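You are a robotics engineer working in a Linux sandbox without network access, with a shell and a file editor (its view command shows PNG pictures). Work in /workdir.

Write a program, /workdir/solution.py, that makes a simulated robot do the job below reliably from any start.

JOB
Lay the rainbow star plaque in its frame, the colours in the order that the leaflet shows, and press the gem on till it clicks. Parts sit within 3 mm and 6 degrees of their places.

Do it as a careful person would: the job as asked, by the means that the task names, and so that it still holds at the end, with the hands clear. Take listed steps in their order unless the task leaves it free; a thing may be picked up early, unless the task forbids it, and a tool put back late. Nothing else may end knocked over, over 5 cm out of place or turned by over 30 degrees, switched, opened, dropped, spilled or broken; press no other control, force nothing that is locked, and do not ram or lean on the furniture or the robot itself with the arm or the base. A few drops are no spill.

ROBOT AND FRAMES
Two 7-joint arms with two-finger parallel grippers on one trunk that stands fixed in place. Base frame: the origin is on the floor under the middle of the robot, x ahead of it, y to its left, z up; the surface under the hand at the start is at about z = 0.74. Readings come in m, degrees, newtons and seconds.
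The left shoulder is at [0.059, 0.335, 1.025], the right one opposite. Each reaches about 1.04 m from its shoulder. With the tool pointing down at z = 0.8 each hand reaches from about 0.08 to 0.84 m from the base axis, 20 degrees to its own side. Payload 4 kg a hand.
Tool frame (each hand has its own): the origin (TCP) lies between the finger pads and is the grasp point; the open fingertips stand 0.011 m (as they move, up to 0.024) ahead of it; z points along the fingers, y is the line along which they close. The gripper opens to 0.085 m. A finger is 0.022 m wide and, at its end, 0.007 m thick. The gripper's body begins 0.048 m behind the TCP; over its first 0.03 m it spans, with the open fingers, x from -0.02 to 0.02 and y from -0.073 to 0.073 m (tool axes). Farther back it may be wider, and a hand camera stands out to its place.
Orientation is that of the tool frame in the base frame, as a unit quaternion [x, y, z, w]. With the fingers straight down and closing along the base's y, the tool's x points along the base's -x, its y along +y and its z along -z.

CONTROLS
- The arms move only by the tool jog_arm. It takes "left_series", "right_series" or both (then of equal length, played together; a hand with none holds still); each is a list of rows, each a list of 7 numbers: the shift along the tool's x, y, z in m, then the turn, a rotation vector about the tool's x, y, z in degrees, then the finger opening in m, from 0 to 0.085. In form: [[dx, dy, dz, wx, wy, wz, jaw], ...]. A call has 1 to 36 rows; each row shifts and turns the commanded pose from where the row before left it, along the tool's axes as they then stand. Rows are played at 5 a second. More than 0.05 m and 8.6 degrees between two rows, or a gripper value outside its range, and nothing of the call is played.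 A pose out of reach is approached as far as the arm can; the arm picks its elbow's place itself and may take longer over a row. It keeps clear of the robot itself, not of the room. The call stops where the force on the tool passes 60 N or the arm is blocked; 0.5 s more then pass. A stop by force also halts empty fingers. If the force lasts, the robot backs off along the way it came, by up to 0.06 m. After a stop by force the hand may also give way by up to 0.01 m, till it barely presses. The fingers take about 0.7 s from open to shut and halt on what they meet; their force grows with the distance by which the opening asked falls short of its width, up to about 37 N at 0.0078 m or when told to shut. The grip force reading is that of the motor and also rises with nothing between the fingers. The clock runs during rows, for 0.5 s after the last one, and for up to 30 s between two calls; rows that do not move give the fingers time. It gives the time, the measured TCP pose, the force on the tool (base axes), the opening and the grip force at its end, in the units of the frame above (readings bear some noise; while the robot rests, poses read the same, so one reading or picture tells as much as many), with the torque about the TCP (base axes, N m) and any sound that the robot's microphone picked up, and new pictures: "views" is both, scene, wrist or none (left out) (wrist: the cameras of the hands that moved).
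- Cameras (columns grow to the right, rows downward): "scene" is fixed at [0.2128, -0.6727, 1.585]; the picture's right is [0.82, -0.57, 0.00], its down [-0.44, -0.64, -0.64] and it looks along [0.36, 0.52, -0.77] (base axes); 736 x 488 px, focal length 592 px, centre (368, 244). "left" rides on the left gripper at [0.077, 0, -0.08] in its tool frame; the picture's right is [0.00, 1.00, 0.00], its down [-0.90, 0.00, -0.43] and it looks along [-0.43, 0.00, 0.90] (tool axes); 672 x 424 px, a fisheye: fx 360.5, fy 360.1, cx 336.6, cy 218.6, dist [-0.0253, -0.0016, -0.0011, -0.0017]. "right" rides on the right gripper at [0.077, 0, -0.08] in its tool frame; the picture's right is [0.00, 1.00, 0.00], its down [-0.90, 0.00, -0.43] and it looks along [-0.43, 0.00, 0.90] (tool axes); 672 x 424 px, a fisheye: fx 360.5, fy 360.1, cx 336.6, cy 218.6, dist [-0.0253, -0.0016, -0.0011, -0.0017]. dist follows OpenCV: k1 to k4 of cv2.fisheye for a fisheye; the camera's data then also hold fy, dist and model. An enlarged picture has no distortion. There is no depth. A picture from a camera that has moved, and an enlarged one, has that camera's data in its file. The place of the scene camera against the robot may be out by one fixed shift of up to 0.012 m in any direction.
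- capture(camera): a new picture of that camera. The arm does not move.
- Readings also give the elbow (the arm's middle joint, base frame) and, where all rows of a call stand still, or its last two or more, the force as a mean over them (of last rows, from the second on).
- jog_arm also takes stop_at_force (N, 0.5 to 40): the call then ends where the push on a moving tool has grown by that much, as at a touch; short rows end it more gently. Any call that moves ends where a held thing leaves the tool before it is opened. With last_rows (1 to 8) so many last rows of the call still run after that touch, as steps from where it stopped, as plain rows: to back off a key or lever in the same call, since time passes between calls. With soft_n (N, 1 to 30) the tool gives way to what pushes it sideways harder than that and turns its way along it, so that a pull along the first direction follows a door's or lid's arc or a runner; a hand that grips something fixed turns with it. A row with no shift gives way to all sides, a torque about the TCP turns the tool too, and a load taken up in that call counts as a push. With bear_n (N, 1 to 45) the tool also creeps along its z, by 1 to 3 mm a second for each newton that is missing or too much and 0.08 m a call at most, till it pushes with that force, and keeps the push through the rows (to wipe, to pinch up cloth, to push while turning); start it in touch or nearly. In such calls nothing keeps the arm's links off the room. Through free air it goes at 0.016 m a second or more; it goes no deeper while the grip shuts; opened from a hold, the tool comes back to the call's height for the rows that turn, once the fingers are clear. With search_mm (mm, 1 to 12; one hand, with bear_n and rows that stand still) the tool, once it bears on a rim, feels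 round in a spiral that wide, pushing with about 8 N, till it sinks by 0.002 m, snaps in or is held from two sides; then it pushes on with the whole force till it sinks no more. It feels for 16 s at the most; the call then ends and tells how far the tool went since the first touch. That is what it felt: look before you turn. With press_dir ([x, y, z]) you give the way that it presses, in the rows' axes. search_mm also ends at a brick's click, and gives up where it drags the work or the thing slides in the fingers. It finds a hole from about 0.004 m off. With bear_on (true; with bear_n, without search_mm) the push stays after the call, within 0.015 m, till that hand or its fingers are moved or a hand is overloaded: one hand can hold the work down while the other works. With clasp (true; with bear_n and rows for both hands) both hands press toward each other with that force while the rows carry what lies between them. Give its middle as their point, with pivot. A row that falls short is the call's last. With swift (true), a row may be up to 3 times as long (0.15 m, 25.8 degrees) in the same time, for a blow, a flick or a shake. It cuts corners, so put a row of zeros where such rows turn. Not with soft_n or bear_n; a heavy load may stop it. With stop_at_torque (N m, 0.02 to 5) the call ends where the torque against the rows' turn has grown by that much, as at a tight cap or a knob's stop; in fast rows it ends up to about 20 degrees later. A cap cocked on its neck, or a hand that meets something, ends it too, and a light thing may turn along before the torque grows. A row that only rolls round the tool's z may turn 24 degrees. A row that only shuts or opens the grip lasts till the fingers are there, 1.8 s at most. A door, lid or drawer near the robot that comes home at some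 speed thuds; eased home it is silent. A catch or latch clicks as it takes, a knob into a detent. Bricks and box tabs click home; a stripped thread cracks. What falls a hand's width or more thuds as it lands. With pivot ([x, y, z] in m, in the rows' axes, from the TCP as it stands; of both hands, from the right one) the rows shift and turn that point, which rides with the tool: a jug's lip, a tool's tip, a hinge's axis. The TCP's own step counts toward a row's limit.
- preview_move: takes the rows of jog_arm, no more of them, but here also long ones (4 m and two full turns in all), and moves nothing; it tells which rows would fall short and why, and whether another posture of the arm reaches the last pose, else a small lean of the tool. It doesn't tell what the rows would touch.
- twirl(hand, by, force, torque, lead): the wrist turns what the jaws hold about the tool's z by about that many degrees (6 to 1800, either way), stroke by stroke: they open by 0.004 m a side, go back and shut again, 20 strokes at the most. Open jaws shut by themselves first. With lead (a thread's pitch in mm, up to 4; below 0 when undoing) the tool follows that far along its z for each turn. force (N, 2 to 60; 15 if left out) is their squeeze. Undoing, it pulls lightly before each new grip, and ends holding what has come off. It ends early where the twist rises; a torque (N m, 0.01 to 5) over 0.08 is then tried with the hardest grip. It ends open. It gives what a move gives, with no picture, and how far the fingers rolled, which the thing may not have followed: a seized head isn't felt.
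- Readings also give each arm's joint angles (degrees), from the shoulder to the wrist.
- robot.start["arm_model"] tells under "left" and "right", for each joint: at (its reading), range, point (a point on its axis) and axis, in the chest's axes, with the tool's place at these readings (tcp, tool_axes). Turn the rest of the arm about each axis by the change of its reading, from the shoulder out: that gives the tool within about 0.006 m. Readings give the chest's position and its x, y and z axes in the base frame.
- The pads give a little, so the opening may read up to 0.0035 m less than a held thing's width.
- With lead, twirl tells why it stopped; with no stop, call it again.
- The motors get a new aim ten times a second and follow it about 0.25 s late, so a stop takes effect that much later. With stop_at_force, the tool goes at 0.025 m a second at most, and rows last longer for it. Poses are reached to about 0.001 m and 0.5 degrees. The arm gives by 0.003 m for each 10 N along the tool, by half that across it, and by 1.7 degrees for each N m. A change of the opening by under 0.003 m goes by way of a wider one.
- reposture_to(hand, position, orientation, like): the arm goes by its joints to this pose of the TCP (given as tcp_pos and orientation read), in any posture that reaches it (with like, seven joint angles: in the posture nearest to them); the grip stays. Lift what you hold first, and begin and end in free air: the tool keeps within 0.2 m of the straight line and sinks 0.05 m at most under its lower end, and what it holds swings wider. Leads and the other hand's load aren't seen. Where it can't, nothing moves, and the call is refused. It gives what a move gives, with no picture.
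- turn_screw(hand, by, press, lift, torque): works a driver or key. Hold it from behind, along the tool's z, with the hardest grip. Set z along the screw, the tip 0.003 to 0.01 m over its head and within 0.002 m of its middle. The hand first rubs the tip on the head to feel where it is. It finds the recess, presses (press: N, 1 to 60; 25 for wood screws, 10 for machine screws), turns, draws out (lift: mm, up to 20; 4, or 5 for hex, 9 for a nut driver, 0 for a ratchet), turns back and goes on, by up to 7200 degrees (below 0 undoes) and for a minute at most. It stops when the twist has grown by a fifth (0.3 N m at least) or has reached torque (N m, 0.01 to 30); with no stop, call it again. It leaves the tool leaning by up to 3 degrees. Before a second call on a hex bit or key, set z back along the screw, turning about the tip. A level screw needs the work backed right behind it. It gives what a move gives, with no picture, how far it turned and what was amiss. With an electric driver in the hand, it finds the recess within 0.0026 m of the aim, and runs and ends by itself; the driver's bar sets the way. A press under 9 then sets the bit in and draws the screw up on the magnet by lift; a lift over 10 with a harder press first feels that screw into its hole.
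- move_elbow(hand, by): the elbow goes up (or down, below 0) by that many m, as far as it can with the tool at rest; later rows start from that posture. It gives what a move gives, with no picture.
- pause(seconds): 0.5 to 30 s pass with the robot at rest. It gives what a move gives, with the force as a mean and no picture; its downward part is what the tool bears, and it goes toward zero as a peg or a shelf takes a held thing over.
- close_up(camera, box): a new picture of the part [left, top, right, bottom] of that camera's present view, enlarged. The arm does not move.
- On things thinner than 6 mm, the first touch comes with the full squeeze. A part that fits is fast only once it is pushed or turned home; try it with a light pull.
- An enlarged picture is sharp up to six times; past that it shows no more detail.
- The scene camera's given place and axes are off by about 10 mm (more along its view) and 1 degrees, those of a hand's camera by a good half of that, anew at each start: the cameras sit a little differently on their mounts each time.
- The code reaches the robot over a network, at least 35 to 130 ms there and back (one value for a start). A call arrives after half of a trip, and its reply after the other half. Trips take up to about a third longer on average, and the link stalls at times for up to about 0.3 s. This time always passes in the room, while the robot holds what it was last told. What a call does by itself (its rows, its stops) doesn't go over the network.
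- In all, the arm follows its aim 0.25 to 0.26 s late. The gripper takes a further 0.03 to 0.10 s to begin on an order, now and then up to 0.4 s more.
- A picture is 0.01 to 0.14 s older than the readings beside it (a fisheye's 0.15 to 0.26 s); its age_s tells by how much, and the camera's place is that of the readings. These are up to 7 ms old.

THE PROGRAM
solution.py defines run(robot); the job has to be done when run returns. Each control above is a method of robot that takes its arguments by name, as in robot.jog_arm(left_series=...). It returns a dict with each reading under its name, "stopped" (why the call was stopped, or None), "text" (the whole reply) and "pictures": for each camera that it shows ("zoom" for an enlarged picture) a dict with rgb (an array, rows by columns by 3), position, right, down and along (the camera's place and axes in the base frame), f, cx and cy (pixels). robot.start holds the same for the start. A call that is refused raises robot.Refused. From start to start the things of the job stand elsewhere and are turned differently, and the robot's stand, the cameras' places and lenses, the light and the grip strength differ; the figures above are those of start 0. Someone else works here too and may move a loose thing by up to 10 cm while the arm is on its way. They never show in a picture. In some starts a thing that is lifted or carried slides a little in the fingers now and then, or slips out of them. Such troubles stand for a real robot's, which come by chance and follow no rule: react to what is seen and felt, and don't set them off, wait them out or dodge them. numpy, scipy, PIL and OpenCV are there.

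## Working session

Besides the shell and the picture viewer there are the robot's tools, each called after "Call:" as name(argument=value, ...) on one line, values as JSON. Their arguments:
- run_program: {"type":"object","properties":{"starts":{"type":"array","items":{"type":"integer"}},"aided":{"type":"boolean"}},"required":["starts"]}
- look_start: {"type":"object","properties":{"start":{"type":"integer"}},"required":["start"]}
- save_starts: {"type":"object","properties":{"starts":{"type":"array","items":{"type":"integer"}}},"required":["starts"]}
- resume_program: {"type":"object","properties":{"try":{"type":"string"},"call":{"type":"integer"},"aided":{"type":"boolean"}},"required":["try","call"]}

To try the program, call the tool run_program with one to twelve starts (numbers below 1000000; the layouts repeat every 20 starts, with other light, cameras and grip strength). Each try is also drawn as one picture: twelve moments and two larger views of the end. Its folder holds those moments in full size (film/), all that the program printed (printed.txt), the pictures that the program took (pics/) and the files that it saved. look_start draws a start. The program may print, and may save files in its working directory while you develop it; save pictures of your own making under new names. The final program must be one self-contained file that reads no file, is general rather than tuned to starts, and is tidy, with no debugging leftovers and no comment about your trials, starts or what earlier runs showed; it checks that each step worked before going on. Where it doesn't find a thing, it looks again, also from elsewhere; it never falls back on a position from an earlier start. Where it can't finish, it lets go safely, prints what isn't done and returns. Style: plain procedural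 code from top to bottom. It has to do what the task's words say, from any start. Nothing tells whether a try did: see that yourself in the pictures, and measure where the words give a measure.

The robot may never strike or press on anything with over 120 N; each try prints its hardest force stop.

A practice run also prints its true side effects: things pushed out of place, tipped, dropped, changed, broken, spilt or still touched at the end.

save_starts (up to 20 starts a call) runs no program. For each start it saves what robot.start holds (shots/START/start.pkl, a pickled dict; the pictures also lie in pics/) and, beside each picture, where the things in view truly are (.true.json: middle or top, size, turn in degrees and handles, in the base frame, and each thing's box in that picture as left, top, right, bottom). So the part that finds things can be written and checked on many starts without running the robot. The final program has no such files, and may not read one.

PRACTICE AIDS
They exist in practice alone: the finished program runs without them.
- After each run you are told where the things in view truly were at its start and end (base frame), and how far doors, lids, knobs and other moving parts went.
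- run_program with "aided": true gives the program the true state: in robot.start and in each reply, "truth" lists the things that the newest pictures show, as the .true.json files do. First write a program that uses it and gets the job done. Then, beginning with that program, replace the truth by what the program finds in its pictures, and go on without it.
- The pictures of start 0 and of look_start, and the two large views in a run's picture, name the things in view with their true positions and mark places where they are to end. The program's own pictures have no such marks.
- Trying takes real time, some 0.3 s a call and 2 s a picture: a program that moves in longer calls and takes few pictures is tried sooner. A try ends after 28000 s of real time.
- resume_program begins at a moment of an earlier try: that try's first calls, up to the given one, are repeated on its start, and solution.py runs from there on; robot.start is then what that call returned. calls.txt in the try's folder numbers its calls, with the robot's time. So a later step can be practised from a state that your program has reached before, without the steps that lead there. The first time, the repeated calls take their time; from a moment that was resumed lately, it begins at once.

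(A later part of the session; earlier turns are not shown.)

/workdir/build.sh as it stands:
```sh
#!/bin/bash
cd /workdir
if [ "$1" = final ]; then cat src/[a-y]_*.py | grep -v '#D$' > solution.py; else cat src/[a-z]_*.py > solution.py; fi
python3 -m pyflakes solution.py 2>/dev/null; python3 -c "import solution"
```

```bash
cd /workdir && sed -n 1,330p src/d_job.py
```

```text
# ---------------------------------------------------------------- surveying

def survey_pose(arm, x, y, tilt):
    pose = np.array([x, y * SIDE[arm.hand], 1.11, 0.0, tilt])
    return with_swing(arm, pose[:3], max(swing_of(arm, pose), 5.0), tilt)


def survey(job, spots):
    views = []
    for arm, spot in itertools.product(job.arms, spots):
        travel(job, arm, survey_pose(arm, *spot), jaw=0.0, look=True)
        views.append(arm.view)
    return views


def locate_frame(job, views):
    """Take the frame's place from the views, keeping count of which of its sides is which."""
    for view in views:
        place = find_frame(view)
        if place is not None and not any(behind(leaflet, place) for leaflet in job.leaflets):
            job.frame = np.r_[place[:2], TABLE, job.frame[3] + wrap(place[3] - job.frame[3], 60)]
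            return True
    return False


def seek_frame(job):
    for spot in SURVEY_SPOTS[::-1] + SEARCH_SPOTS:
        for arm in sorted(job.arms, key=lambda arm: arm is not job.busy):
            travel(job, arm, survey_pose(arm, *spot), jaw=0.0, look=True)
            if locate_frame(job, [arm.view]):
                return
    raise Mishap("the frame is nowhere to be seen")


def note_parts(job, found):
    """Let newly seen parts replace what was known of them; the best sighting of each counts."""
    for part in sorted(found, key=lambda part: part.score):
        job.parts = [old for old in job.parts
                     if gap(old.place, part.place) > 0.022 and (old.kind != part.kind or old.kind == "white")] + [part]


def map_scenery(job, views):
    """Note the leaflets, the parts, the bare table and whatever else stands about."""
    job.leaflets = [leaflet for view in views for leaflet in find_leaflets(view, job.frame)]
    job.parts = []
    note_parts(job, [part for view in views for part in find_parts(view, job.frame, job.leaflets)])
    masks = [plan_view(view, TABLE + 0.008)[1] for view in views]
    clutter = np.all([mask["strong"] | mask["dark"] for mask in masks], 0).astype(np.uint8)
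    bare = np.any([mask["grey"] for mask in masks], 0).astype(np.uint8)
    for kind, place in [("frame", job.frame)] + [(part.kind, part.place) for part in job.parts]:
        outline = (placed(shape_of(kind)[-1], place)[:, None, :2] + polygon(0.02, 8)).reshape(-1, 2) - MAP_ORIGIN
        fill(clutter, outline, PLAN_STEP, 0)
        fill(bare, outline, PLAN_STEP, 1)
    clutter = cv2.dilate(cv2.morphologyEx(clutter, cv2.MORPH_OPEN, disc(2)), disc(2))
    grid = map_grid(MAP_STEP, TABLE)
    job.bare = cv2.resize(bare, grid.shape[1::-1], interpolation=cv2.INTER_NEAREST)
    job.scenery = TABLE + 0.03 * cv2.resize(clutter, grid.shape[1::-1], interpolation=cv2.INTER_NEAREST).astype(np.float32)
    for leaflet in job.leaflets:
        along, away, width = leaflet_axes(leaflet)
        across, depth = (grid - leaflet[0]) @ along, (grid - leaflet[0]) @ away + 0.006
        rise = np.clip(depth / np.tan(np.radians(LEAFLET_LEAN)), 0, LEAFLET_HEIGHT)
        under = (abs(across - width / 2) < width / 2 + 0.008) & (depth < LEAFLET_DEPTH)
        job.scenery = np.maximum(job.scenery, TABLE + rise * under).astype(np.float32)


def lay_out_slots(job, views):
    """Read the leaflet and list the places to fill, in the order of its steps."""
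    readings = [read_colours(view, leaflet) for view in views for leaflet in find_leaflets(view, job.frame)]
    evenness, colours = max(readings, default=(0, None))
    if evenness < 0.65:
        return False
    corners = [("white", WHITE_RADIUS, FLOOR, 30 - 60 * k, 90) for k in range(6)]
    star = [(colour, STAR_RADIUS, FLOOR, -60 * k, 0) for k, colour in enumerate(colours)]
    job.slots = [SimpleNamespace(kind=kind, angle=angle, actual=None,
                                 place=np.r_[heading(angle)[:2] * radius, z - TABLE, angle + twist])
                 for kind, radius, z, angle, twist in corners + star + [("pink", 0, FLOOR + HEIGHT["red"], 0, 0)]]
    note("colours", evenness, colours)  #D
    return True


def viewpoint(job, arm, target, swing, tilt, distance=0.21):
    """A free pose from which the hand camera looks at the target, as near that swing and tilt as may be."""
    heights, points = height_map(job), hand_points(0.085, 0.085)
    inward = -heading(bearing(target - arm.shoulder))
    choices = itertools.product((0, 0.025, 0.05, 0.075), range(-24, 25, 6))
    for back, lean in sorted(choices, key=lambda choice: choice[0] / 0.003 + abs(choice[1] - tilt)):
        pose = with_swing(arm, target, swing, lean)
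        pose[:3] += back * inward - tool_axes(pose) @ (arm.camera_place + distance * arm.camera_axes[:, 2])
        if reachable(arm, pose) and clearance(heights, points, pose) > 0.02:
            return pose
    return None


def fit_mount(job, arm, sightings):
    """Fit the camera's mounting and the frame's place to several views of it. True if they all agree."""
    shape = shape_of("frame")
    middle = np.median([place[:2] for _, place in sightings], 0)
    angle = job.frame[3] + wrap(sightings[0][1][3] - job.frame[3], 60)
    edges = [find_edges(view, placed(shape, np.r_[place[:3], angle + wrap(place[3] - angle, 60)]), 0.0015)
             for view, place in sightings]

    def errors(numbers):
        arm.mount = numbers[3:] / 1000
        corners = placed(shape, np.r_[numbers[:2] / 1000, TABLE, numbers[2]])
        return np.concatenate([misfit(seen, corners) for seen in edges] + [numbers[3:] / 30])

    numbers = np.r_[middle * 1000, angle, arm.mount * 1000]
    for tolerance in (3.0, 0.8, 0.4, 0.4):
        numbers = least_squares(errors, numbers, loss="cauchy", f_scale=tolerance).x
        arm.mount, frame = numbers[3:] / 1000, np.r_[numbers[:2] / 1000, TABLE, numbers[2]]
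        if tolerance < 1:
            edges = [find_edges(view, placed(shape, frame), 0.0015) for view, _ in sightings]
    shares = [(abs(misfit(seen, placed(shape, frame))) < 0.5).sum() / seen.sought for seen in edges]
    note("calibrate", arm.hand, numbers, np.array(shares))  #D
    if sum(share > 0.7 for share in shares) < 4:
        arm.mount = np.zeros(6)
        return False
    job.frame = frame
    return True


def calibrate(job, arm):
    """Find how the hand camera really sits, from views of the frame all round."""
    for extra in (0, 20, 40):
        sightings = []
        for swing, tilt in ((20, 22), (40, 0), (100, 0), (180, -12), (250, 0)):
            pose = viewpoint(job, arm, job.frame[:3] + [0, 0, RIM - TABLE], swing + extra, tilt)
            if pose is not None:
                travel(job, arm, pose, jaw=0.085, look=True)
                sightings.append((arm.view, find_frame(arm.view)))
        sightings = [(view, place) for view, place in sightings if place is not None]
        if len(sightings) >= 4 and fit_mount(job, arm, sightings):
            return
        seek_frame(job)
    raise Mishap(f"the {arm.hand} hand's camera can't be calibrated")


# ---------------------------------------------------------------- planning a grasp

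def grip_pose(arm, grip, place, flip):
    """The pose in which the hand holds, with this grip, a part that is at this place."""
    pose = np.array([0, 0, 0, place[3] + grip.angle + flip, grip.tilt], float)
    tip = place[:3] + heading(pose[3]) * grip.shift + [0, 0, grip.height]
    pose[:3] = tip - fingertip(grip.width) * tool_axes(pose)[:, 2]
    return unwound(arm, pose)


def list_grips(kind, any_way):
    """Ways to hold a part. Only those on a tile's flat sides are exact enough for the frame."""
    axes = [(angle, GEM_WIDTH) for angle in range(0, 180, 30)] if kind == "pink" else [(30, TILE_WIDTH), (-30, TILE_WIDTH)]
    if any_way and kind != "pink":
        axes += [(90, 2 * TILE[0, 0]), (0, 2 * TILE[2, 1])]
    tilts = range(-42, 43, 6) if any_way else range(-24, 25, 4)
    for (angle, width), tilt in itertools.product(axes, tilts):
        sag = 0.011 * np.sin(np.radians(abs(tilt)))
        flat = width == TILE_WIDTH
        lowest = 0.0018 if kind == "pink" or any_way else HEIGHT[kind] - 0.0078 - sag / 3
        for shift in (0, -0.002, 0.002, -0.004, 0.004, -0.006, 0.006) if flat and not any_way else (0,):
            yield SimpleNamespace(angle=angle, width=width, tilt=tilt, height=lowest + sag,
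                                  shift=shift + np.sign(tilt) * sag * flat,
                                  cost=(abs(tilt) / 12) ** 1.5 + abs(shift) / 0.008 + (0 if flat or kind == "pink" else 1.5))


def strain(job, arm, pose):
    """The cost of a pose near the end of the arm's reach, or like one that the arm has balked at."""
    balks = sum(arm is other and gap(pose, failed) < 0.04 and abs(pose[3] - failed[3]) < 20 for other, failed in job.balked)
    return max(0.0, stretch(arm, pose) - REACH[1] + 0.025) / 0.02 + 3 * balks


def plan_move(job, part, slot):
    """The cheapest arm and grip that take a part into its slot, or just off the table if slot is None."""
    heights, plans = height_map(job, without=part), []
    goal = within(job.frame, slot.place) if slot else None
    clouds = {}
    for arm, grip in itertools.product(job.arms, list_grips(part.kind, slot is None)):
        if grip.width not in clouds:
            clouds[grip.width] = [hand_points(grip.width, grip.width + PICK_GAP + 0.004),
                                  hand_points(grip.width, grip.width + LET_GO_GAP, slack=0.002)]
        picks = [grip_pose(arm, grip, part.place, flip) for flip in (0, 180)]
        picks = [pose for pose in picks if reachable(arm, pose) and reachable(arm, raised(pose, HOVER))
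                 and clearance(heights, clouds[grip.width][0], pose) > 0.001]
        for pick, flip in itertools.product(picks, (0, 180) if slot else (0,)):
            cost = (grip.cost + strain(job, arm, pick) + (arm is not job.busy) * 0.4
                    + abs(swing_of(arm, pick) - swing_of(arm, arm.pose)) / 400)
            if slot:
                put = grip_pose(arm, grip, goal, flip)
                drop = max(0.0, 0.0012 - clearance(heights, clouds[grip.width][1], put))
                if not (reachable(arm, put) and reachable(arm, raised(put, HOVER)) and drop <= MOST_DROP.get(part.kind, 0.0105)):
                    continue
                cost += (strain(job, arm, put) + max(0.0, drop - 0.002) / 0.005
                         + abs(swing_of(arm, put) - swing_of(arm, pick)) / 400)
            plans.append(SimpleNamespace(arm=arm, grip=grip, pick=pick, put=put if slot else None, cost=cost))
    return min(plans, key=lambda plan: plan.cost, default=None)


# ---------------------------------------------------------------- handling

def held_corners(load, slip):
    """Corners of the held part in tool axes, after a slip: a shift and a turn in degrees about its middle."""
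    shape = shape_of(load.kind)
    middle = np.array([0, 0, HEIGHT[load.kind] / 2])
    axes = Rotation.from_rotvec(slip[3:], degrees=True).as_matrix() @ load.axes
    return (shape - middle) @ axes.T + load.axes @ middle + load.position + slip[:3]


def pose_for(arm, place, yaw):
    """The pose, near this yaw, that sets the held part flat at a place."""
    up, long = arm.load.axes[:, 2], arm.load.axes[:, 0]
    tilt = np.degrees(np.arctan2(-up[0], -up[2]))
    twist = bearing(tool_axes([0, 0, 0, 0, tilt]) @ long)
    pose = np.array([0, 0, 0, yaw + wrap(place[3] - twist - yaw, 30 if arm.load.kind == "pink" else 180), tilt])
    pose[:3] = place[:3] - tool_axes(pose) @ arm.load.position
    return pose


def check_load(arm):
    if arm.load is None or abs(opening(arm) - arm.load.width) > 0.004:
        arm.load = None
        raise Mishap("the part left the fingers")


def choose_part(job, kind):
    """A loose part of this kind; the table is searched if none is known."""
    for spots in [[]] + [[spot] for spot in SURVEY_SPOTS + SEARCH_SPOTS]:
        for view in survey(job, spots):
            note_parts(job, find_parts(view, job.frame, job.leaflets))
        known = [part for part in job.parts if part.kind == kind]
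        if known:
            return min(known, key=lambda part: gap(part.place, job.frame) - 0.01 * part.score)
    raise Mishap(f"no {kind} part is to be seen")


def pick_up(job, part, slot):
    """Look at a part from close by, grip it and lift it. Returns the plan that was used."""
    plan = None
    for _ in range(4):
        seen_from = plan
        plan = plan_move(job, part, slot) or plan_move(job, part, None)
        if plan is None:
            job.parts = [other for other in job.parts if other is not part]
            raise Mishap(f"the {part.kind} part is out of reach")
        arm, grip = plan.arm, plan.grip
        note("plan", part.kind, part.place, arm.hand, vars(grip), plan.pick, plan.put, round(plan.cost, 2))  #D
        if seen_from and seen_from.arm is arm and gap(plan.pick, arm.pose) < 0.03 and abs(plan.pick[3] - arm.pose[3]) < 25:
            break
        travel(job, arm, raised(plan.pick, HOVER), jaw=min(0.085, grip.width + PICK_GAP), look=True)
        found = find_parts(arm.view, job.frame, job.leaflets)
        job.parts = [other for other in job.parts if other is not part]
        note_parts(job, found)
        same = [other for other in found if other.kind == part.kind and gap(other.place, part.place) < 0.13]
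        if not same:
            raise Mishap(f"the {part.kind} part isn't where it was")
        part = min(same, key=lambda other: gap(other.place, part.place))
        note("seen", part.kind, part.place, part.q)  #D
    else:
        raise Mishap(f"the {part.kind} part doesn't stay put")
    above = part.place[2] + HEIGHT[part.kind] + 0.006 - (part.place[2] + grip.height - 0.011 * np.sin(np.radians(abs(grip.tilt))))
    move(job, arm, raised(plan.pick, 0.04), raised(plan.pick, above), jaw=min(0.085, grip.width + PICK_GAP))
    if lower(job, arm, plan.pick[2], pace=0.002) > plan.pick[2] + 0.003:
        raise Mishap("the fingers landed on something")
    set_jaw(job, arm, 0.0)
    job.parts = [other for other in job.parts if other is not part]
    tcp, axes = measured(arm)
    squared = turn("z", bearing(axes[:, 1]) - 90 - grip.angle)
    arm.load = SimpleNamespace(kind=part.kind, width=grip.width, position=(part.place[:3] - tcp) @ axes * [1, 0, 1],
                               axes=tool_axes([0, 0, 0, grip.angle, np.degrees(np.arctan2(-axes[2, 0], -axes[2, 2]))]).T)
    note("gripped", opening(arm), arm.reading[arm.hand + "_gripper_force"], arm.load.position * 1000, ((part.place[:3] - tcp) @ axes)[1] * 1000)  #D
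    if abs(opening(arm) - grip.width) > 0.002:
        arm.load = None
        raise Mishap("the fingers didn't close on the part")
    move(job, arm, raised(plan.pick, CARRY - part.place[2]))
    check_load(arm)
    return plan


def let_go(job, arm, push=None):
    """Open, push the part home with one finger if asked, rise and take a picture."""
    set_jaw(job, arm, min(0.085, opening(arm) + LET_GO_GAP))
    arm.load = None
    if push is not None:
        pose = raised(arm.pose, 0.0015)
        move(job, arm, pose + np.r_[push, 0, 0], pose + np.r_[push * 0.7, 0, 0], pace=0.0015)
    move(job, arm, raised(arm.pose, 0.02))
    move(job, arm, raised(arm.pose, HOVER - 0.02), jaw=0.085, look=True)


def put_aside(job, arm):
    """Set the held part down on bare table where both hands can reach it."""
    heights, points = height_map(job), hand_points(arm.load.width, 0.085)
    free = cv2.distanceTransform(((heights < TABLE + 0.001) & (job.bare > 0)).astype(np.uint8), cv2.DIST_L2, 3) * MAP_STEP
    spots = map_grid(0.01, TABLE).reshape(-1, 3)
    costs = np.hypot(spots[:, 0] - 0.5, spots[:, 1] - job.frame[1] / 2) + 10 * np.maximum(0, 0.06 - free[::10, ::10].ravel())
    for spot, extra in itertools.product(spots[np.argsort(costs)[:150]], (0, 40, -40, 90, -90)):
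        level = pose_for(arm, np.r_[spot, 0], 0)
        yaw = with_swing(arm, spot, np.clip(swing_of(arm, arm.pose) + extra, 15, 325), 0)[3]
        place = np.r_[spot, yaw - level[3]]
        pose = pose_for(arm, place, yaw)
        if reachable(arm, pose) and clearance(heights, points, raised(pose, 0.003)) > 0:
            break
    else:
        raise Mishap("there is no room to set the part down")
    kind = arm.load.kind
    travel(job, arm, raised(pose, CARRY - TABLE))
    check_load(arm)
    move(job, arm, raised(pose, 0.018))
    lower(job, arm, pose[2] - 0.004)
    let_go(job, arm)
    note_parts(job, [SimpleNamespace(kind=kind, place=place, score=0)])
    note_parts(job, find_parts(arm.view, job.frame, job.leaflets))


def track_frame(job, view):
    """Bring the frame's place up to date from a near view. False if it isn't in the picture."""
    place, share = fit_flat(view, "frame", job.frame, (0.004, 0.002, 0.001, 0.001))
    note("frame", (place - job.frame)[[0, 1, 3]] * [1000, 1000, 1], round(share, 2))  #D
    if share < 0.3:
        return locate_frame(job, [view])
    job.frame = place
    return True


def measure_load(arm):
    """Find in the newest picture how the held part sits in the fingers. False if it can't be made out."""
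    view, load = arm.view, arm.load
    spread = [0.003, 0.0006, 0.0015, 0.2, 4, 1.0] if load.kind != "pink" else [0.003, 0.0006, 0.0004, 0.1, 2, 0.1]

    def fit(x, z, pitch):
        return fit_body(view, lambda slip: held_corners(load, slip) @ view.tool.T + view.tcp, [x, 0, z, 0, pitch, 0],
```

```bash
cd /workdir && sed -n '331,$p' src/d_job.py
```

```text
                        spread, (0.003, 0.0015, 0.001, 0.0006))

    slip, share = fit(0, 0, 0)
    note("load", slip * [1000, 1000, 1000, 1, 1, 1], round(share, 2))  #D
    if share < 0.75:
        starts = itertools.product((-0.006, 0, 0.006), (0, 0.004), (-20, -10, 0, 10, 20))
        slip, share = max((fit(*start) for start in starts), key=lambda found: found[1])
        note("load again", slip * [1000, 1000, 1000, 1, 1, 1], round(share, 2))  #D
    if share > 0.5:
        load.position = held_corners(load, slip)[-1].mean(0)
        load.axes = Rotation.from_rotvec(slip[3:], degrees=True).as_matrix() @ load.axes
    return share > 0.5


def shifted(slot, outward, sideways=0.0):
    """A place beside a slot's own, in the frame's axes."""
    return slot.place + np.r_[heading(slot.angle) * outward + heading(slot.angle + 90) * sideways, 0]


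def line_up(job, arm, place, yaw):
    """Hold the part over a place in the frame, look, and return the pose that would set it there."""
    for _ in range(4):
        goal = within(job.frame, place)
        travel(job, arm, raised(pose_for(arm, goal, yaw), CARRY - goal[2]), look=True)
        check_load(arm)
        if not measure_load(arm):
            raise Mishap("the part has shifted in the fingers")
        if not track_frame(job, arm.view):
            raise Mishap("the frame isn't where it was")
        pose = pose_for(arm, within(job.frame, place), yaw)
        if not reachable(arm, pose, slack=1):
            raise Mishap("this grip no longer suits the slot")
        if gap(pose, arm.pose) < 0.008 and max(abs(pose[3:] - arm.pose[3:])) < 6:
            return pose
    raise Mishap("the frame doesn't stay put")


def insert_tile(job, arm, slot, yaw):
    """Lower the held tile into its slot by touch, ease it toward the rim to leave room for the rest, and let go."""
    white = slot.kind == "white"
    points = hand_points(arm.load.width, arm.load.width + LET_GO_GAP)
    for outward, sideways in np.array(NUDGES) / 1000:
        pose = line_up(job, arm, shifted(slot, outward - 0.004 * white, sideways), yaw)
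        drop = max(0.0018, 0.0012 - clearance(height_map(job), points, pose))
        if drop > MOST_DROP.get(slot.kind, 0.0105) + 0.002:
            raise Mishap("this grip no longer suits the slot")
        move(job, arm, raised(pose, 0.018 if white else 0.031), pace=0.008)
        reached = lower(job, arm, pose[2] + drop)
        note("lowered", slot.kind, (outward * 1000, sideways * 1000), round(drop * 1000, 1), round((reached - pose[2]) * 1000, 1), (measured(arm)[0] - pose[:3]) * 1000, bool(arm.reading["stopped"]))  #D
        check_load(arm)
        if not arm.reading["stopped"] or reached < pose[2] + min(drop + 0.0015, 0.009):
            break
        move(job, arm, raised(pose, CARRY - FLOOR))
    else:
        raise Mishap(f"the {slot.kind} tile doesn't go in")
    if not white:
        move(job, arm, raised(pose_for(arm, within(job.frame, shifted(slot, 0.0014)), yaw), drop), pace=0.001)
        let_go(job, arm)
        return
    side = np.sign(np.sin(np.radians(2 * (pose[3] + 90 - job.frame[3] - slot.angle))))
    corner = within(job.frame, shifted(slot, -0.0006, -0.002 * side))
    move(job, arm, raised(pose_for(arm, corner, yaw), drop), pace=0.001)
    let_go(job, arm, push=heading(job.frame[3] + slot.angle + 30 * side) * 0.008)


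def inspect(job, arm, slot):
    """Measure where a tile lies in the frame, from the newest picture."""
    place, share = fit_flat(arm.view, slot.kind, within(job.frame, shifted(slot, 0.001 * (slot.kind != "white"))), (0.002, 0.001, 0.0006), top_only=True)
    off = relative(job.frame, place) - slot.place
    note("inspect", slot.kind, slot.angle, off[:2] @ turn("z", slot.angle)[:2, :2] * 1000, round(off[3], 2), round(share, 2))  #D
    return relative(job.frame, place), share


def press_gem(job, arm, slot, yaw):
    """Thread the gem on the pin and press till it clicks."""
    job.clicked = False
    for outward, sideways in np.array(NUDGES) / 1000:
        pose = line_up(job, arm, shifted(slot, outward, sideways), yaw)
        move(job, arm, raised(pose, 0.012), pace=0.008)
        reached = lower(job, arm, pose[2] - 0.001, pace=0.001)
        note("gem", (measured(arm)[0] - pose[:3]) * 1000, job.clicked)  #D
        check_load(arm)
        if reached < pose[2] + 0.004:
            break
        move(job, arm, raised(pose, CARRY - FLOOR - HEIGHT["red"]))
    else:
        raise Mishap("the gem doesn't go on the pin")
    for force in (10, 18, 28):
        if not job.clicked:
            play(job, arm, [arm.pose] * 8, bear_n=force, press_dir=(-tool_axes(arm.pose)[2]).tolist())
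            resume_from_reading(arm)
            note("gem", force, (measured(arm)[0] - pose[:3]) * 1000, job.clicked)  #D
    let_go(job, arm)


def fill_slot(job, slot):
    part = choose_part(job, slot.kind)
    plan = pick_up(job, part, slot)
    arm = plan.arm
    if plan.put is None:
        put_aside(job, arm)
    elif slot.kind == "pink":
        press_gem(job, arm, slot, plan.put[3])
        slot.actual = slot.place
    else:
        insert_tile(job, arm, slot, plan.put[3])
        track_frame(job, arm.view)
        slot.actual, share = inspect(job, arm, slot)


def recover(job):
    """Empty the hand and take it clear after a mishap."""
    arm = job.busy
    if arm.load:
        move(job, arm, raised(arm.pose, max(0, CARRY + 0.03 - arm.pose[2])))
        put_aside(job, arm)
    else:
        set_jaw(job, arm, min(0.085, opening(arm) + LET_GO_GAP))
        move(job, arm, raised(arm.pose, max(0, TABLE + 0.16 - arm.pose[2])))
        move(job, arm, arm.pose, jaw=0.085, look=True)
        note_parts(job, find_parts(arm.view, job.frame, job.leaflets))


def get_bearings(job):
    """Survey the table, calibrate the hand cameras and read the leaflet."""
    for arm in job.arms:
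        straighten(job, arm)
    views = survey(job, SURVEY_SPOTS)
    for view in views[::2]:
        balance_white(view)
    if not locate_frame(job, views[::-1]):
        seek_frame(job)
    map_scenery(job, views)
    for arm in job.arms[::-1]:
        calibrate(job, arm)
    map_scenery(job, views)
    if not lay_out_slots(job, views):
        raise Mishap("the leaflet can't be read")
    dump(job)  #D


def run(robot):
    job = SimpleNamespace(robot=robot, arms=[make_arm(hand, robot.start) for hand in SIDE], busy=None,
                          frame=np.array([0, 0, TABLE, 0.0]), parts=[], slots=[], leaflets=[], balked=[], clicked=False,
                          scenery=map_grid(MAP_STEP, TABLE)[..., 2].astype(np.float32))
    get_bearings(job)
    troubled = False
    for _ in range(30):
        try:
            if troubled:
                recover(job)
            troubled = False
            empty = [slot for slot in job.slots if slot.actual is None]
            if not empty:
                break
            fill_slot(job, empty[0])
        except Mishap as mishap:
            note("MISHAP", mishap)  #D
            troubled = True
    park(job)
```

```bash
cd /workdir && ./build.sh && cat dev/sumlog.py dev/h.py && ls runs
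```

```text
import sys,re,glob
for d in sys.argv[1:]:
    L=open(d+'/log.txt').read().split('\n'); out=[]
    for l in L:
        m=re.match(r'\[(\d+) (\d+)\] (.*)',l)
        if not m: continue
        t=m.group(3)
        if t.startswith('MISHAP'): out.append(f'\n  !![{m.group(1)}] '+t[7:110]+'\n ')
        elif t.startswith('lowered'):
            w=t.split(); out.append(w[1][:2]+('X' if t.endswith('True') else ''))
        elif t.startswith('inspect'):
            w=re.findall(r'-?\d+\.?\d*',t); out.append(f'({float(w[1]):.1f},{float(w[2]):.1f},{float(w[3]):.0f}°,{w[4]})')
        elif t.startswith('load again'): out.append('LOAD'+re.sub(r'\s+',' ',t[10:]))
        elif t.startswith('gem'): out.append(re.sub(r'\s+',' ',t))
        elif 'heard' in t: out.append('<'+t[t.index('heard'):][:30]+'>')
    print(d,L[-2][:12],' '.join(out))
import sys,pickle,numpy as np,cv2
sys.path.insert(0,'/workdir')
import solution as S
from types import SimpleNamespace as NS
def load(d,n):
    v=pickle.load(open(f'/workdir/{d}/v{int(n):03d}.pkl','rb'))
    arm=NS(hand=v['hand'],camera_place=v['camera_place'],camera_axes=v['camera_axes'],mount=v['mount'],cast=v['cast'],load=NS(**v['load']) if v['load'] else None)
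    view=NS(arm=arm,picture=v['picture'],tcp=v['tcp'],tool=v['tool'],rgb=v['picture']['rgb'].astype(np.float32)/255)
    arm.view=view
    return view,v
def draw(view,corners_list,zoom=4,pad=25,box=None,edges=None):
    px=[S.project(view,c.reshape(-1,3)).reshape(c.shape[:-1]+(2,)) for c in corners_list]
    allp=np.vstack([p.reshape(-1,2) for p in px])
    l,t=np.maximum(allp.min(0)-pad,0).astype(int); r,b=(allp.max(0)+pad).astype(int)
    if box: l,t,r,b=box
    im=cv2.resize(view.picture['rgb'][t:b,l:r],None,fx=zoom,fy=zoom,interpolation=cv2.INTER_CUBIC).copy()
    for p in px:
        for ring in p:
            q=((ring-[l,t]+0.5)*zoom-0.5)
            cv2.polylines(im,[np.round(q*16).astype(np.int32)],True,(0,255,0),1,cv2.LINE_AA,4)
    if edges is not None:
        for q in edges.pixels:
            cv2.circle(im,tuple(np.round(((q-[l,t]+0.5)*zoom-0.5)).astype(int)),1,(255,255,0),-1)
    return im
def mont(ims,name='m',c=3):
    H=max(i.shape[0] for i in ims);W=max(i.shape[1] for i in ims)
    ims=[np.pad(i,((0,H-i.shape[0]),(0,W-i.shape[1]),(0,0))) for i in ims]
    while len(ims)%c: ims.append(ims[0]*0)
    cv2.imwrite(f'/workdir/pics/{name}.png',np.vstack([np.hstack(ims[i:i+c]) for i in range(0,len(ims),c)])[...,::-1])
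002_start0
003_start0
004_start0
005_start0
006_start0
007_start21
007_start25
007_start27
007_start28
007_start29
007_start32
007_start34
007_start35
007_start38
007_start39
008_start0
009_start0
010_start1
010_start2
010_start3
010_start4
011_start1
011_start4
011_start5
011_start7
011_start8
011_start9
```

Call:
run_program(starts=[6,10,12,14,15,11], aided=true)

```text
start 6: the program ran to its end; ended at 1242 s after 347 calls; force stops 0; side effects: none; picture: runs/012_start6/film.png
truly, at the start (base frame, m): plaque frame middle [0.614, -0.03, 0.759], turned -90.0 degrees; low diamond tile middle [0.505, 0.109, 0.746], turned -19.0 degrees; tall diamond tile middle [0.365, 0.149, 0.75], turned -107.0 degrees; low diamond tile middle [0.734, 0.292, 0.746], turned 81.0 degrees; tall diamond tile middle [0.53, -0.178, 0.75], turned -116.0 degrees; low diamond tile middle [0.468, 0.274, 0.746], turned 90.0 degrees; tall diamond tile middle [0.643, 0.131, 0.75], turned 89.0 degrees; low diamond tile middle [0.491, -0.041, 0.746], turned 79.0 degrees; tall diamond tile middle [0.787, -0.312, 0.75], turned -130.0 degrees; low diamond tile middle [0.379, -0.156, 0.746], turned 74.0 degrees; tall diamond tile middle [0.654, 0.243, 0.75], turned -68.0 degrees; low diamond tile middle [0.644, -0.313, 0.746], turned 26.0 degrees; tall diamond tile middle [0.525, -0.366, 0.75], turned -75.0 degrees; centre gem middle [0.401, -0.063, 0.748], turned 68.0 degrees; letter k block middle [0.584, -0.405, 0.753], turned -90.0 degrees; letter t block middle [0.664, -0.405, 0.753], turned -86.0 degrees
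truly, at the end (base frame, m): plaque frame middle [0.615, -0.032, 0.759], turned -90.0 degrees; low diamond tile middle [0.668, -0.062, 0.756], turned -120.0 degrees; tall diamond tile middle [0.365, 0.149, 0.75], turned -107.0 degrees; low diamond tile middle [0.734, 0.292, 0.746], turned 81.0 degrees; tall diamond tile middle [0.53, -0.178, 0.75], turned -116.0 degrees; low diamond tile middle [0.563, -0.001, 0.756], turned 60.0 degrees; tall diamond tile middle [0.643, 0.131, 0.75], turned 89.0 degrees; low diamond tile middle [0.668, -0.003, 0.756], turned 120.0 degrees; tall diamond tile middle [0.787, -0.312, 0.75], turned -130.0 degrees; low diamond tile middle [0.615, -0.092, 0.756], turned 0.0 degrees; tall diamond tile middle [0.654, 0.243, 0.75], turned -68.0 degrees; low diamond tile middle [0.563, -0.062, 0.756], turned 120.0 degrees; tall diamond tile middle [0.525, -0.366, 0.75], turned -75.0 degrees; centre gem middle [0.401, -0.063, 0.748], turned 68.0 degrees; faceted bead middle [0.509, 0.374, 0.76], turned -90.0 degrees; round bead middle [0.509, 0.426, 0.76], turned -90.0 degrees

start 10: the program ran to its end; ended at 525 s after 186 calls; force stops 0; side effects: none; picture: runs/012_start10/film.png
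truly, at the start (base frame, m): plaque frame middle [0.661, 0.016, 0.759], turned -93.0 degrees; low diamond tile middle [0.506, 0.299, 0.746], turned -23.0 degrees; tall diamond tile middle [0.839, 0.238, 0.75], turned 32.0 degrees; low diamond tile middle [0.499, 0.174, 0.746], turned 20.0 degrees; tall diamond tile middle [0.49, -0.204, 0.75], turned -100.0 degrees; low diamond tile middle [0.683, 0.188, 0.746], turned -162.0 degrees; tall diamond tile middle [0.706, 0.285, 0.75], turned -12.0 degrees; low diamond tile middle [0.474, -0.021, 0.746], turned -55.0 degrees; tall diamond tile middle [0.583, -0.282, 0.75], turned -135.0 degrees; low diamond tile middle [0.732, -0.151, 0.746], turned -93.0 degrees; tall diamond tile middle [0.483, 0.07, 0.75], turned -48.0 degrees; low diamond tile middle [0.631, -0.179, 0.746], turned -143.0 degrees; tall diamond tile middle [0.481, -0.329, 0.75], turned -127.0 degrees; centre gem middle [0.607, 0.194, 0.748], turned 135.0 degrees; faceted bead middle [0.559, 0.424, 0.76], turned -90.0 degrees; large bead middle [0.609, 0.424, 0.763], turned -90.0 degrees
truly, at the end (base frame, m): plaque frame middle [0.66, 0.02, 0.759], turned -93.0 degrees; low diamond tile middle [0.663, 0.08, 0.756], turned -3.0 degrees; tall diamond tile middle [0.695, 0.018, 0.76], turned -3.0 degrees; low diamond tile middle [0.609, 0.053, 0.756], turned 57.0 degrees; tall diamond tile middle [0.676, -0.012, 0.76], turned -64.0 degrees; low diamond tile middle [0.713, 0.047, 0.756], turned 117.0 degrees; tall diamond tile middle [0.64, -0.01, 0.76], turned -124.0 degrees; low diamond tile middle [0.656, -0.04, 0.756], turned -3.0 degrees; tall diamond tile middle [0.624, 0.022, 0.76], turned 176.0 degrees; low diamond tile middle [0.71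, -0.013, 0.756], turned -123.0 degrees; tall diamond tile middle [0.643, 0.052, 0.76], turned -63.0 degrees; low diamond tile middle [0.606, -0.007, 0.756], turned -63.0 degrees; tall diamond tile middle [0.679, 0.05, 0.76], turned -123.0 degrees; centre gem middle [0.66, 0.02, 0.779], turned 129.0 degrees; thumb nut middle [0.534, -0.415, 0.745], turned -90.0 degrees; faceted bead middle [0.559, 0.424, 0.76], turned -90.0 degrees

start 12: the program ran to its end; ended at 606 s after 224 calls; force stops 0; side effects: none; picture: runs/012_start12/film.png
truly, at the start (base frame, m): plaque frame middle [0.688, -0.02, 0.759], turned -96.0 degrees; low diamond tile middle [0.454, 0.29, 0.746], turned 82.0 degrees; tall diamond tile middle [0.477, 0.212, 0.75], turned -173.0 degrees; low diamond tile middle [0.706, 0.173, 0.746], turned -78.0 degrees; tall diamond tile middle [0.593, -0.24, 0.75], turned -63.0 degrees; low diamond tile middle [0.509, 0.039, 0.746], turned -8.0 degrees; tall diamond tile middle [0.715, 0.275, 0.75], turned -108.0 degrees; low diamond tile middle [0.543, -0.133, 0.746], turned -153.0 degrees; tall diamond tile middle [0.724, -0.19, 0.75], turned -118.0 degrees; low diamond tile middle [0.419, -0.249, 0.746], turned 88.0 degrees; tall diamond tile middle [0.575, 0.143, 0.75], turned -50.0 degrees; low diamond tile middle [0.925, -0.178, 0.746], turned -1.0 degrees; tall diamond tile middle [0.44, -0.137, 0.75], turned 0.0 degrees; centre gem middle [0.786, -0.192, 0.748], turned -99.0 degrees; faceted bead middle [0.559, 0.424, 0.76], turned -90.0 degrees; large bead middle [0.609, 0.424, 0.763], turned -90.0 degrees
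truly, at the end (base frame, m): plaque frame middle [0.683, -0.018, 0.759], turned -97.0 degrees; low diamond tile middle [0.69, 0.042, 0.756], turned 173.0 degrees; tall diamond tile middle [0.718, -0.023, 0.76], turned 174.0 degrees; low diamond tile middle [0.676, -0.078, 0.756], turned -7.0 degrees; tall diamond tile middle [0.698, -0.051, 0.76], turned -66.0 degrees; low diamond tile middle [0.732, -0.054, 0.756], turned -127.0 degrees; tall diamond tile middle [0.662, -0.047, 0.76], turned -127.0 degrees; low diamond tile middle [0.739, 0.005, 0.756], turned 112.0 degrees; tall diamond tile middle [0.648, -0.014, 0.76], turned -7.0 degrees; low diamond tile middle [0.635, 0.018, 0.756], turned 54.0 degrees; tall diamond tile middle [0.669, 0.015, 0.76], turned -67.0 degrees; low diamond tile middle [0.628, -0.042, 0.756], turned -67.0 degrees; tall diamond tile middle [0.705, 0.011, 0.76], turned 54.0 degrees; centre gem middle [0.683, -0.018, 0.779], turned -103.0 degrees; thumb nut middle [0.534, -0.415, 0.745], turned -90.0 degrees; faceted bead middle [0.559, 0.424, 0.76], turned -90.0 degrees

start 14: the program ran to its end; ended at 2347 s after 1199 calls; force stops 0; side effects: sp low4 is still touched; picture: runs/012_start14/film.png
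truly, at the start (base frame, m): plaque frame middle [0.68, -0.106, 0.759], turned -91.0 degrees; low diamond tile middle [0.538, 0.003, 0.746], turned 20.0 degrees; tall diamond tile middle [0.409, -0.111, 0.75], turned -161.0 degrees; low diamond tile middle [0.447, 0.091, 0.746], turned -24.0 degrees; tall diamond tile middle [0.583, -0.347, 0.75], turned -91.0 degrees; low diamond tile middle [0.692, 0.107, 0.746], turned -78.0 degrees; tall diamond tile middle [0.61, 0.142, 0.75], turned 70.0 degrees; low diamond tile middle [0.684, -0.351, 0.746], turned -99.0 degrees; tall diamond tile middle [0.429, -0.297, 0.75], turned 70.0 degrees; low diamond tile middle [0.658, -0.258, 0.746], turned 27.0 degrees; tall diamond tile middle [0.629, 0.236, 0.75], turned 33.0 degrees; low diamond tile middle [0.899, -0.303, 0.746], turned 57.0 degrees; tall diamond tile middle [0.548, -0.118, 0.75], turned -56.0 degrees; centre gem middle [0.778, -0.273, 0.748], turned -91.0 degrees; faceted bead middle [0.559, 0.324, 0.76], turned -90.0 degrees; large bead middle [0.609, 0.324, 0.763], turned -90.0 degrees
truly, at the end (base frame, m): plaque frame middle [0.676, -0.055, 0.759], turned -92.0 degrees; low diamond tile middle [0.719, -0.027, 0.756], turned -62.0 degrees; tall diamond tile middle [0.409, -0.111, 0.75], turned -161.0 degrees; low diamond tile middle [0.447, 0.091, 0.746], turned -24.0 degrees; tall diamond tile middle [0.583, -0.347, 0.75], turned -91.0 degrees; low diamond tile middle [0.646, -0.029, 0.756], turned -65.0 degrees; tall diamond tile middle [0.61, 0.142, 0.75], turned 70.0 degrees; low diamond tile middle [0.684, -0.351, 0.746], turned -99.0 degrees; tall diamond tile middle [0.429, -0.297, 0.75], turned 70.0 degrees; low diamond tile middle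 [0.376, -0.379, 1.022], turned 121.0 degrees; tall diamond tile middle [0.629, 0.236, 0.75], turned 33.0 degrees; low diamond tile middle [0.899, -0.303, 0.746], turned 57.0 degrees; tall diamond tile middle [0.548, -0.118, 0.75], turned -56.0 degrees; centre gem middle [0.778, -0.273, 0.748], turned -91.0 degrees; round bead middle [0.559, 0.376, 0.76], turned -90.0 degrees; faceted bead middle [0.559, 0.324, 0.76], turned -90.0 degrees

start 15: the program ran to its end; ended at 565 s after 203 calls; force stops 0; side effects: none; picture: runs/012_start15/film.png
truly, at the start (base frame, m): plaque frame middle [0.602, 0.09, 0.759], turned 96.0 degrees; low diamond tile middle [0.68, 0.249, 0.746], turned -89.0 degrees; tall diamond tile middle [0.594, 0.257, 0.75], turned 159.0 degrees; low diamond tile middle [0.508, 0.344, 0.746], turned 44.0 degrees; tall diamond tile middle [0.526, -0.176, 0.75], turned -164.0 degrees; low diamond tile middle [0.453, 0.077, 0.746], turned 92.0 degrees; tall diamond tile middle [0.492, 0.25, 0.75], turned 137.0 degrees; low diamond tile middle [0.744, -0.246, 0.746], turned -9.0 degrees; tall diamond tile middle [0.582, -0.082, 0.75], turned -99.0 degrees; low diamond tile middle [0.507, -0.058, 0.746], turned -172.0 degrees; tall diamond tile middle [0.835, 0.32, 0.75], turned 110.0 degrees; low diamond tile middle [0.643, -0.237, 0.746], turned 160.0 degrees; tall diamond tile middle [0.352, 0.115, 0.75], turned -35.0 degrees; centre gem middle [0.364, -0.106, 0.748], turned -145.0 degrees; letter k block middle [0.584, -0.305, 0.753], turned -90.0 degrees; letter t block middle [0.664, -0.305, 0.753], turned -86.0 degrees
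truly, at the end (base frame, m): plaque frame middle [0.597, 0.089, 0.759], turned 97.0 degrees; low diamond tile middle [0.604, 0.029, 0.756], turned -173.0 degrees; tall diamond tile middle [0.632, 0.094, 0.76], turned -173.0 degrees; low diamond tile middle [0.549, 0.052, 0.756], turned -53.0 degrees; tall diamond tile middle [0.618, 0.061, 0.76], turned -53.0 degrees; low diamond tile middle [0.645, 0.125, 0.756], turned 127.0 degrees; tall diamond tile middle [0.583, 0.057, 0.76], turned 67.0 degrees; low diamond tile middle [0.589, 0.149, 0.756], turned 7.0 degrees; tall diamond tile middle [0.561, 0.084, 0.76], turned -173.0 degrees; low diamond tile middle [0.652, 0.066, 0.756], turned -113.0 degrees; tall diamond tile middle [0.575, 0.117, 0.76], turned 127.0 degrees; low diamond tile middle [0.541, 0.113, 0.756], turned -113.0 degrees; tall diamond tile middle [0.611, 0.121, 0.76], turned 67.0 degrees; centre gem middle [0.597, 0.089, 0.779], turned -141.0 degrees; thumb nut middle [0.484, -0.365, 0.745], turned -90.0 degrees; faceted bead middle [0.509, 0.474, 0.76], turned -90.0 degrees

start 11: the program ran to its end; ended at 653 s after 251 calls; force stops 0; side effects: none; picture: runs/012_start11/film.png
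truly, at the start (base frame, m): plaque frame middle [0.614, -0.03, 0.759], turned -90.0 degrees; low diamond tile middle [0.773, 0.233, 0.746], turned 23.0 degrees; tall diamond tile middle [0.508, 0.145, 0.75], turned -167.0 degrees; low diamond tile middle [0.645, 0.125, 0.746], turned 97.0 degrees; tall diamond tile middle [0.466, -0.291, 0.75], turned 18.0 degrees; low diamond tile middle [0.609, 0.237, 0.746], turned 94.0 degrees; tall diamond tile middle [0.376, -0.067, 0.75], turned -139.0 degrees; low diamond tile middle [0.386, -0.196, 0.746], turned 59.0 degrees; tall diamond tile middle [0.793, -0.365, 0.75], turned 47.0 degrees; low diamond tile middle [0.48, -0.038, 0.746], turned 136.0 degrees; tall diamond tile middle [0.786, 0.311, 0.75], turned 2.0 degrees; low diamond tile middle [0.674, -0.312, 0.746], turned 55.0 degrees; tall diamond tile middle [0.531, -0.176, 0.75], turned -17.0 degrees; centre gem middle [0.414, 0.064, 0.748], turned 73.0 degrees; large bead middle [0.559, 0.374, 0.763], turned -90.0 degrees; faceted bead middle [0.509, 0.374, 0.76], turned -90.0 degrees
truly, at the end (base frame, m): plaque frame middle [0.614, -0.029, 0.759], turned -90.0 degrees; low diamond tile middle [0.615, 0.031, 0.756], turned -1.0 degrees; tall diamond tile middle [0.649, -0.03, 0.76], turned 180.0 degrees; low diamond tile middle [0.666, -0.059, 0.756], turned 60.0 degrees; tall diamond tile middle [0.632, -0.061, 0.76], turned -61.0 degrees; low diamond tile middle [0.613, -0.09, 0.756], turned 0.0 degrees; tall diamond tile middle [0.596, -0.06, 0.76], turned -121.0 degrees; low diamond tile middle [0.561, -0.058, 0.756], turned 119.0 degrees; tall diamond tile middle [0.579, -0.029, 0.76], turned 179.0 degrees; low diamond tile middle [0.666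, 0.001, 0.756], turned 120.0 degrees; tall diamond tile middle [0.596, 0.002, 0.76], turned 119.0 degrees; low diamond tile middle [0.562, 0.001, 0.756], turned 60.0 degrees; tall diamond tile middle [0.631, 0.001, 0.76], turned 60.0 degrees; centre gem middle [0.614, -0.029, 0.779], turned 72.0 degrees; faceted bead middle [0.509, 0.374, 0.76], turned -90.0 degrees; round bead middle [0.509, 0.426, 0.76], turned -90.0 degrees
```

```bash
cd /workdir && python3 dev/sumlog.py runs/012_start* | cut -c1-260 | head -90
```

```text
runs/012_start10 [184 525]    wh (0.5,-0.1,-0°,1.0) wh (0.2,0.1,0°,1.0) wh (-0.2,-0.4,0°,1.0) wh (0.4,-0.3,0°,1.0) wh (0.3,0.2,0°,1.0) wh (-0.5,0.1,0°,1.0) re (1.2,0.6,0°,1.0) or (1.3,0.4,-0°,0.98) ye (1.9,0.0,-0°,1.0) gr (1.2,-0.3,1°,0.87) bl (1.6,0.1,0°,0.98
runs/012_start11 [249 653]    wh (0.3,-0.5,0°,1.0) wh (-0.0,0.1,0°,1.0) 
  !![47] the fingers didn't close on the part
  wh (-1.3,-1.2,1°,1.0) wh (0.1,-0.2,0°,1.0) wh (0.3,0.4,0°,1.0) wh (-0.4,-0.2,0°,1.0) re (1.5,0.0,0°,0.96) orX orX or (1.5,-0.1,-0°,1.0) yeX ye (0.3,0.2,-0°,0.98) 
  !![156] the fingers landed on something
  gr (0.9,-0.3,0°,0.93) blX blX blX blX blX bl (1.8,0.0,0°,1.0) puX puX puX puX puX pu (0.9,0.2,-0°,0.97) <heard: snap|stopped in row 15 > gem [ 0.04 -0.31 -0.417] True
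runs/012_start12 [222 606]    wh (0.5,-0.3,0°,1.0) wh (0.3,0.4,0°,0.98) wh (0.3,0.4,0°,1.0) wh (-0.6,0.2,-0°,1.0) wh (-0.5,0.1,0°,1.0) wh (-0.4,-0.7,0°,1.0) re (1.4,-0.3,1°,0.98) or (1.0,0.3,0°,0.98) yeX ye (1.3,-0.5,-0°,1.0) grX grX grX grX grX gr (0.5,0.2,-2
runs/012_start14 [1197 2347]  
  !![23] the left hand didn't get there: stopped in row 18 (left hand): the held thing left the tool; the comman
  whX whX whX whX whX whX whX whX 
  !![63] the white tile doesn't go in
  whX whX whX whX whX whX whX whX 
  !![107] the white tile doesn't go in
  whX whX whX whX whX whX whX whX 
  !![151] the white tile doesn't go in
  whX whX whX whX whX whX whX whX 
  !![195] the white tile doesn't go in
  whX whX whX whX whX whX whX whX 
  !![239] the white tile doesn't go in
  whX whX whX whX whX whX whX whX 
  !![283] the white tile doesn't go in
  whX whX whX whX whX whX whX whX 
  !![327] the white tile doesn't go in
  whX whX whX whX whX whX whX whX 
  !![371] the white tile doesn't go in
  whX whX whX whX whX whX whX whX 
  !![415] the white tile doesn't go in
  whX whX whX whX whX whX whX whX 
  !![459] the white tile doesn't go in
  whX whX whX whX whX whX whX whX 
  !![503] the white tile doesn't go in
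  whX whX whX whX whX whX whX whX 
  !![547] the white tile doesn't go in
  whX whX whX whX whX whX whX whX 
  !![591] the white tile doesn't go in
  
  !![604] the left hand didn't get there: stopped in row 11 (left hand): the held thing left the tool; the comman
  whX whX whX 
  !![626] this grip no longer suits the slot
  
  !![628] the part left the fingers
  whX whX whX whX whX whX whX whX 
  !![668] the white tile doesn't go in
  whX whX whX whX whX whX whX whX 
  !![712] the white tile doesn't go in
  whX whX whX whX whX whX whX whX 
  !![756] the white tile doesn't go in
  whX whX whX whX whX whX whX whX 
  !![800] the white tile doesn't go in
  whX whX whX whX whX whX whX whX 
  !![844] the white tile doesn't go in
  whX whX whX whX whX whX whX whX 
  !![888] the white tile doesn't go in
  whX whX whX whX whX whX whX whX 
  !![932] the white tile doesn't go in
  whX whX whX whX whX whX whX whX 
  !![976] the white tile doesn't go in
  whX whX whX whX whX whX whX whX 
  !![1020] the white tile doesn't go in
  whX whX whX whX whX whX whX whX 
  !![1064] the white tile doesn't go in
  whX whX whX whX whX whX whX whX 
  !![1108] the white tile doesn't go in
  whX whX whX whX whX whX whX whX 
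  !![1152] the white tile doesn't go in
  whX whX whX whX whX whX whX whX 
  !![1196] the white tile doesn't go in
 
runs/012_start15 [201 565]    wh (0.1,0.3,-0°,1.0) wh (-0.4,0.2,0°,1.0) wh (-0.4,0.2,-0°,1.0) wh (-0.5,0.1,0°,1.0) wh (-0.2,0.2,0°,1.0) wh (0.8,-0.2,0°,1.0) re (0.8,-0.3,-0°,0.93) orX or (1.8,0.3,0°,0.95) ye (0.7,-0.5,0°,1.0) grX gr (0.9,0.8,-1°,0.87) bl (1.2,
runs/012_start6 [345 1242]   wh (-0.4,-0.5,-0°,1.0) wh (-0.4,-0.0,0°,1.0) wh (-0.5,0.1,0°,1.0) wh (-0.1,-0.4,-0°,1.0) wh (0.3,0.5,0°,1.0) 
  !![86] the white part isn't where it was
  
  !![98] the white part isn't where it was
  
  !![106] the white part isn't where it was
  
  !![114] the white part isn't where it was
  
  !![126] the white part isn't where it was
  
  !![138] the white part isn't where it was
  
  !![146] the white part isn't where it was
  
  !![154] the white part isn't where it was
  
  !![162] the white part isn't where it was
  
  !![188] no white part is to be seen
  
```

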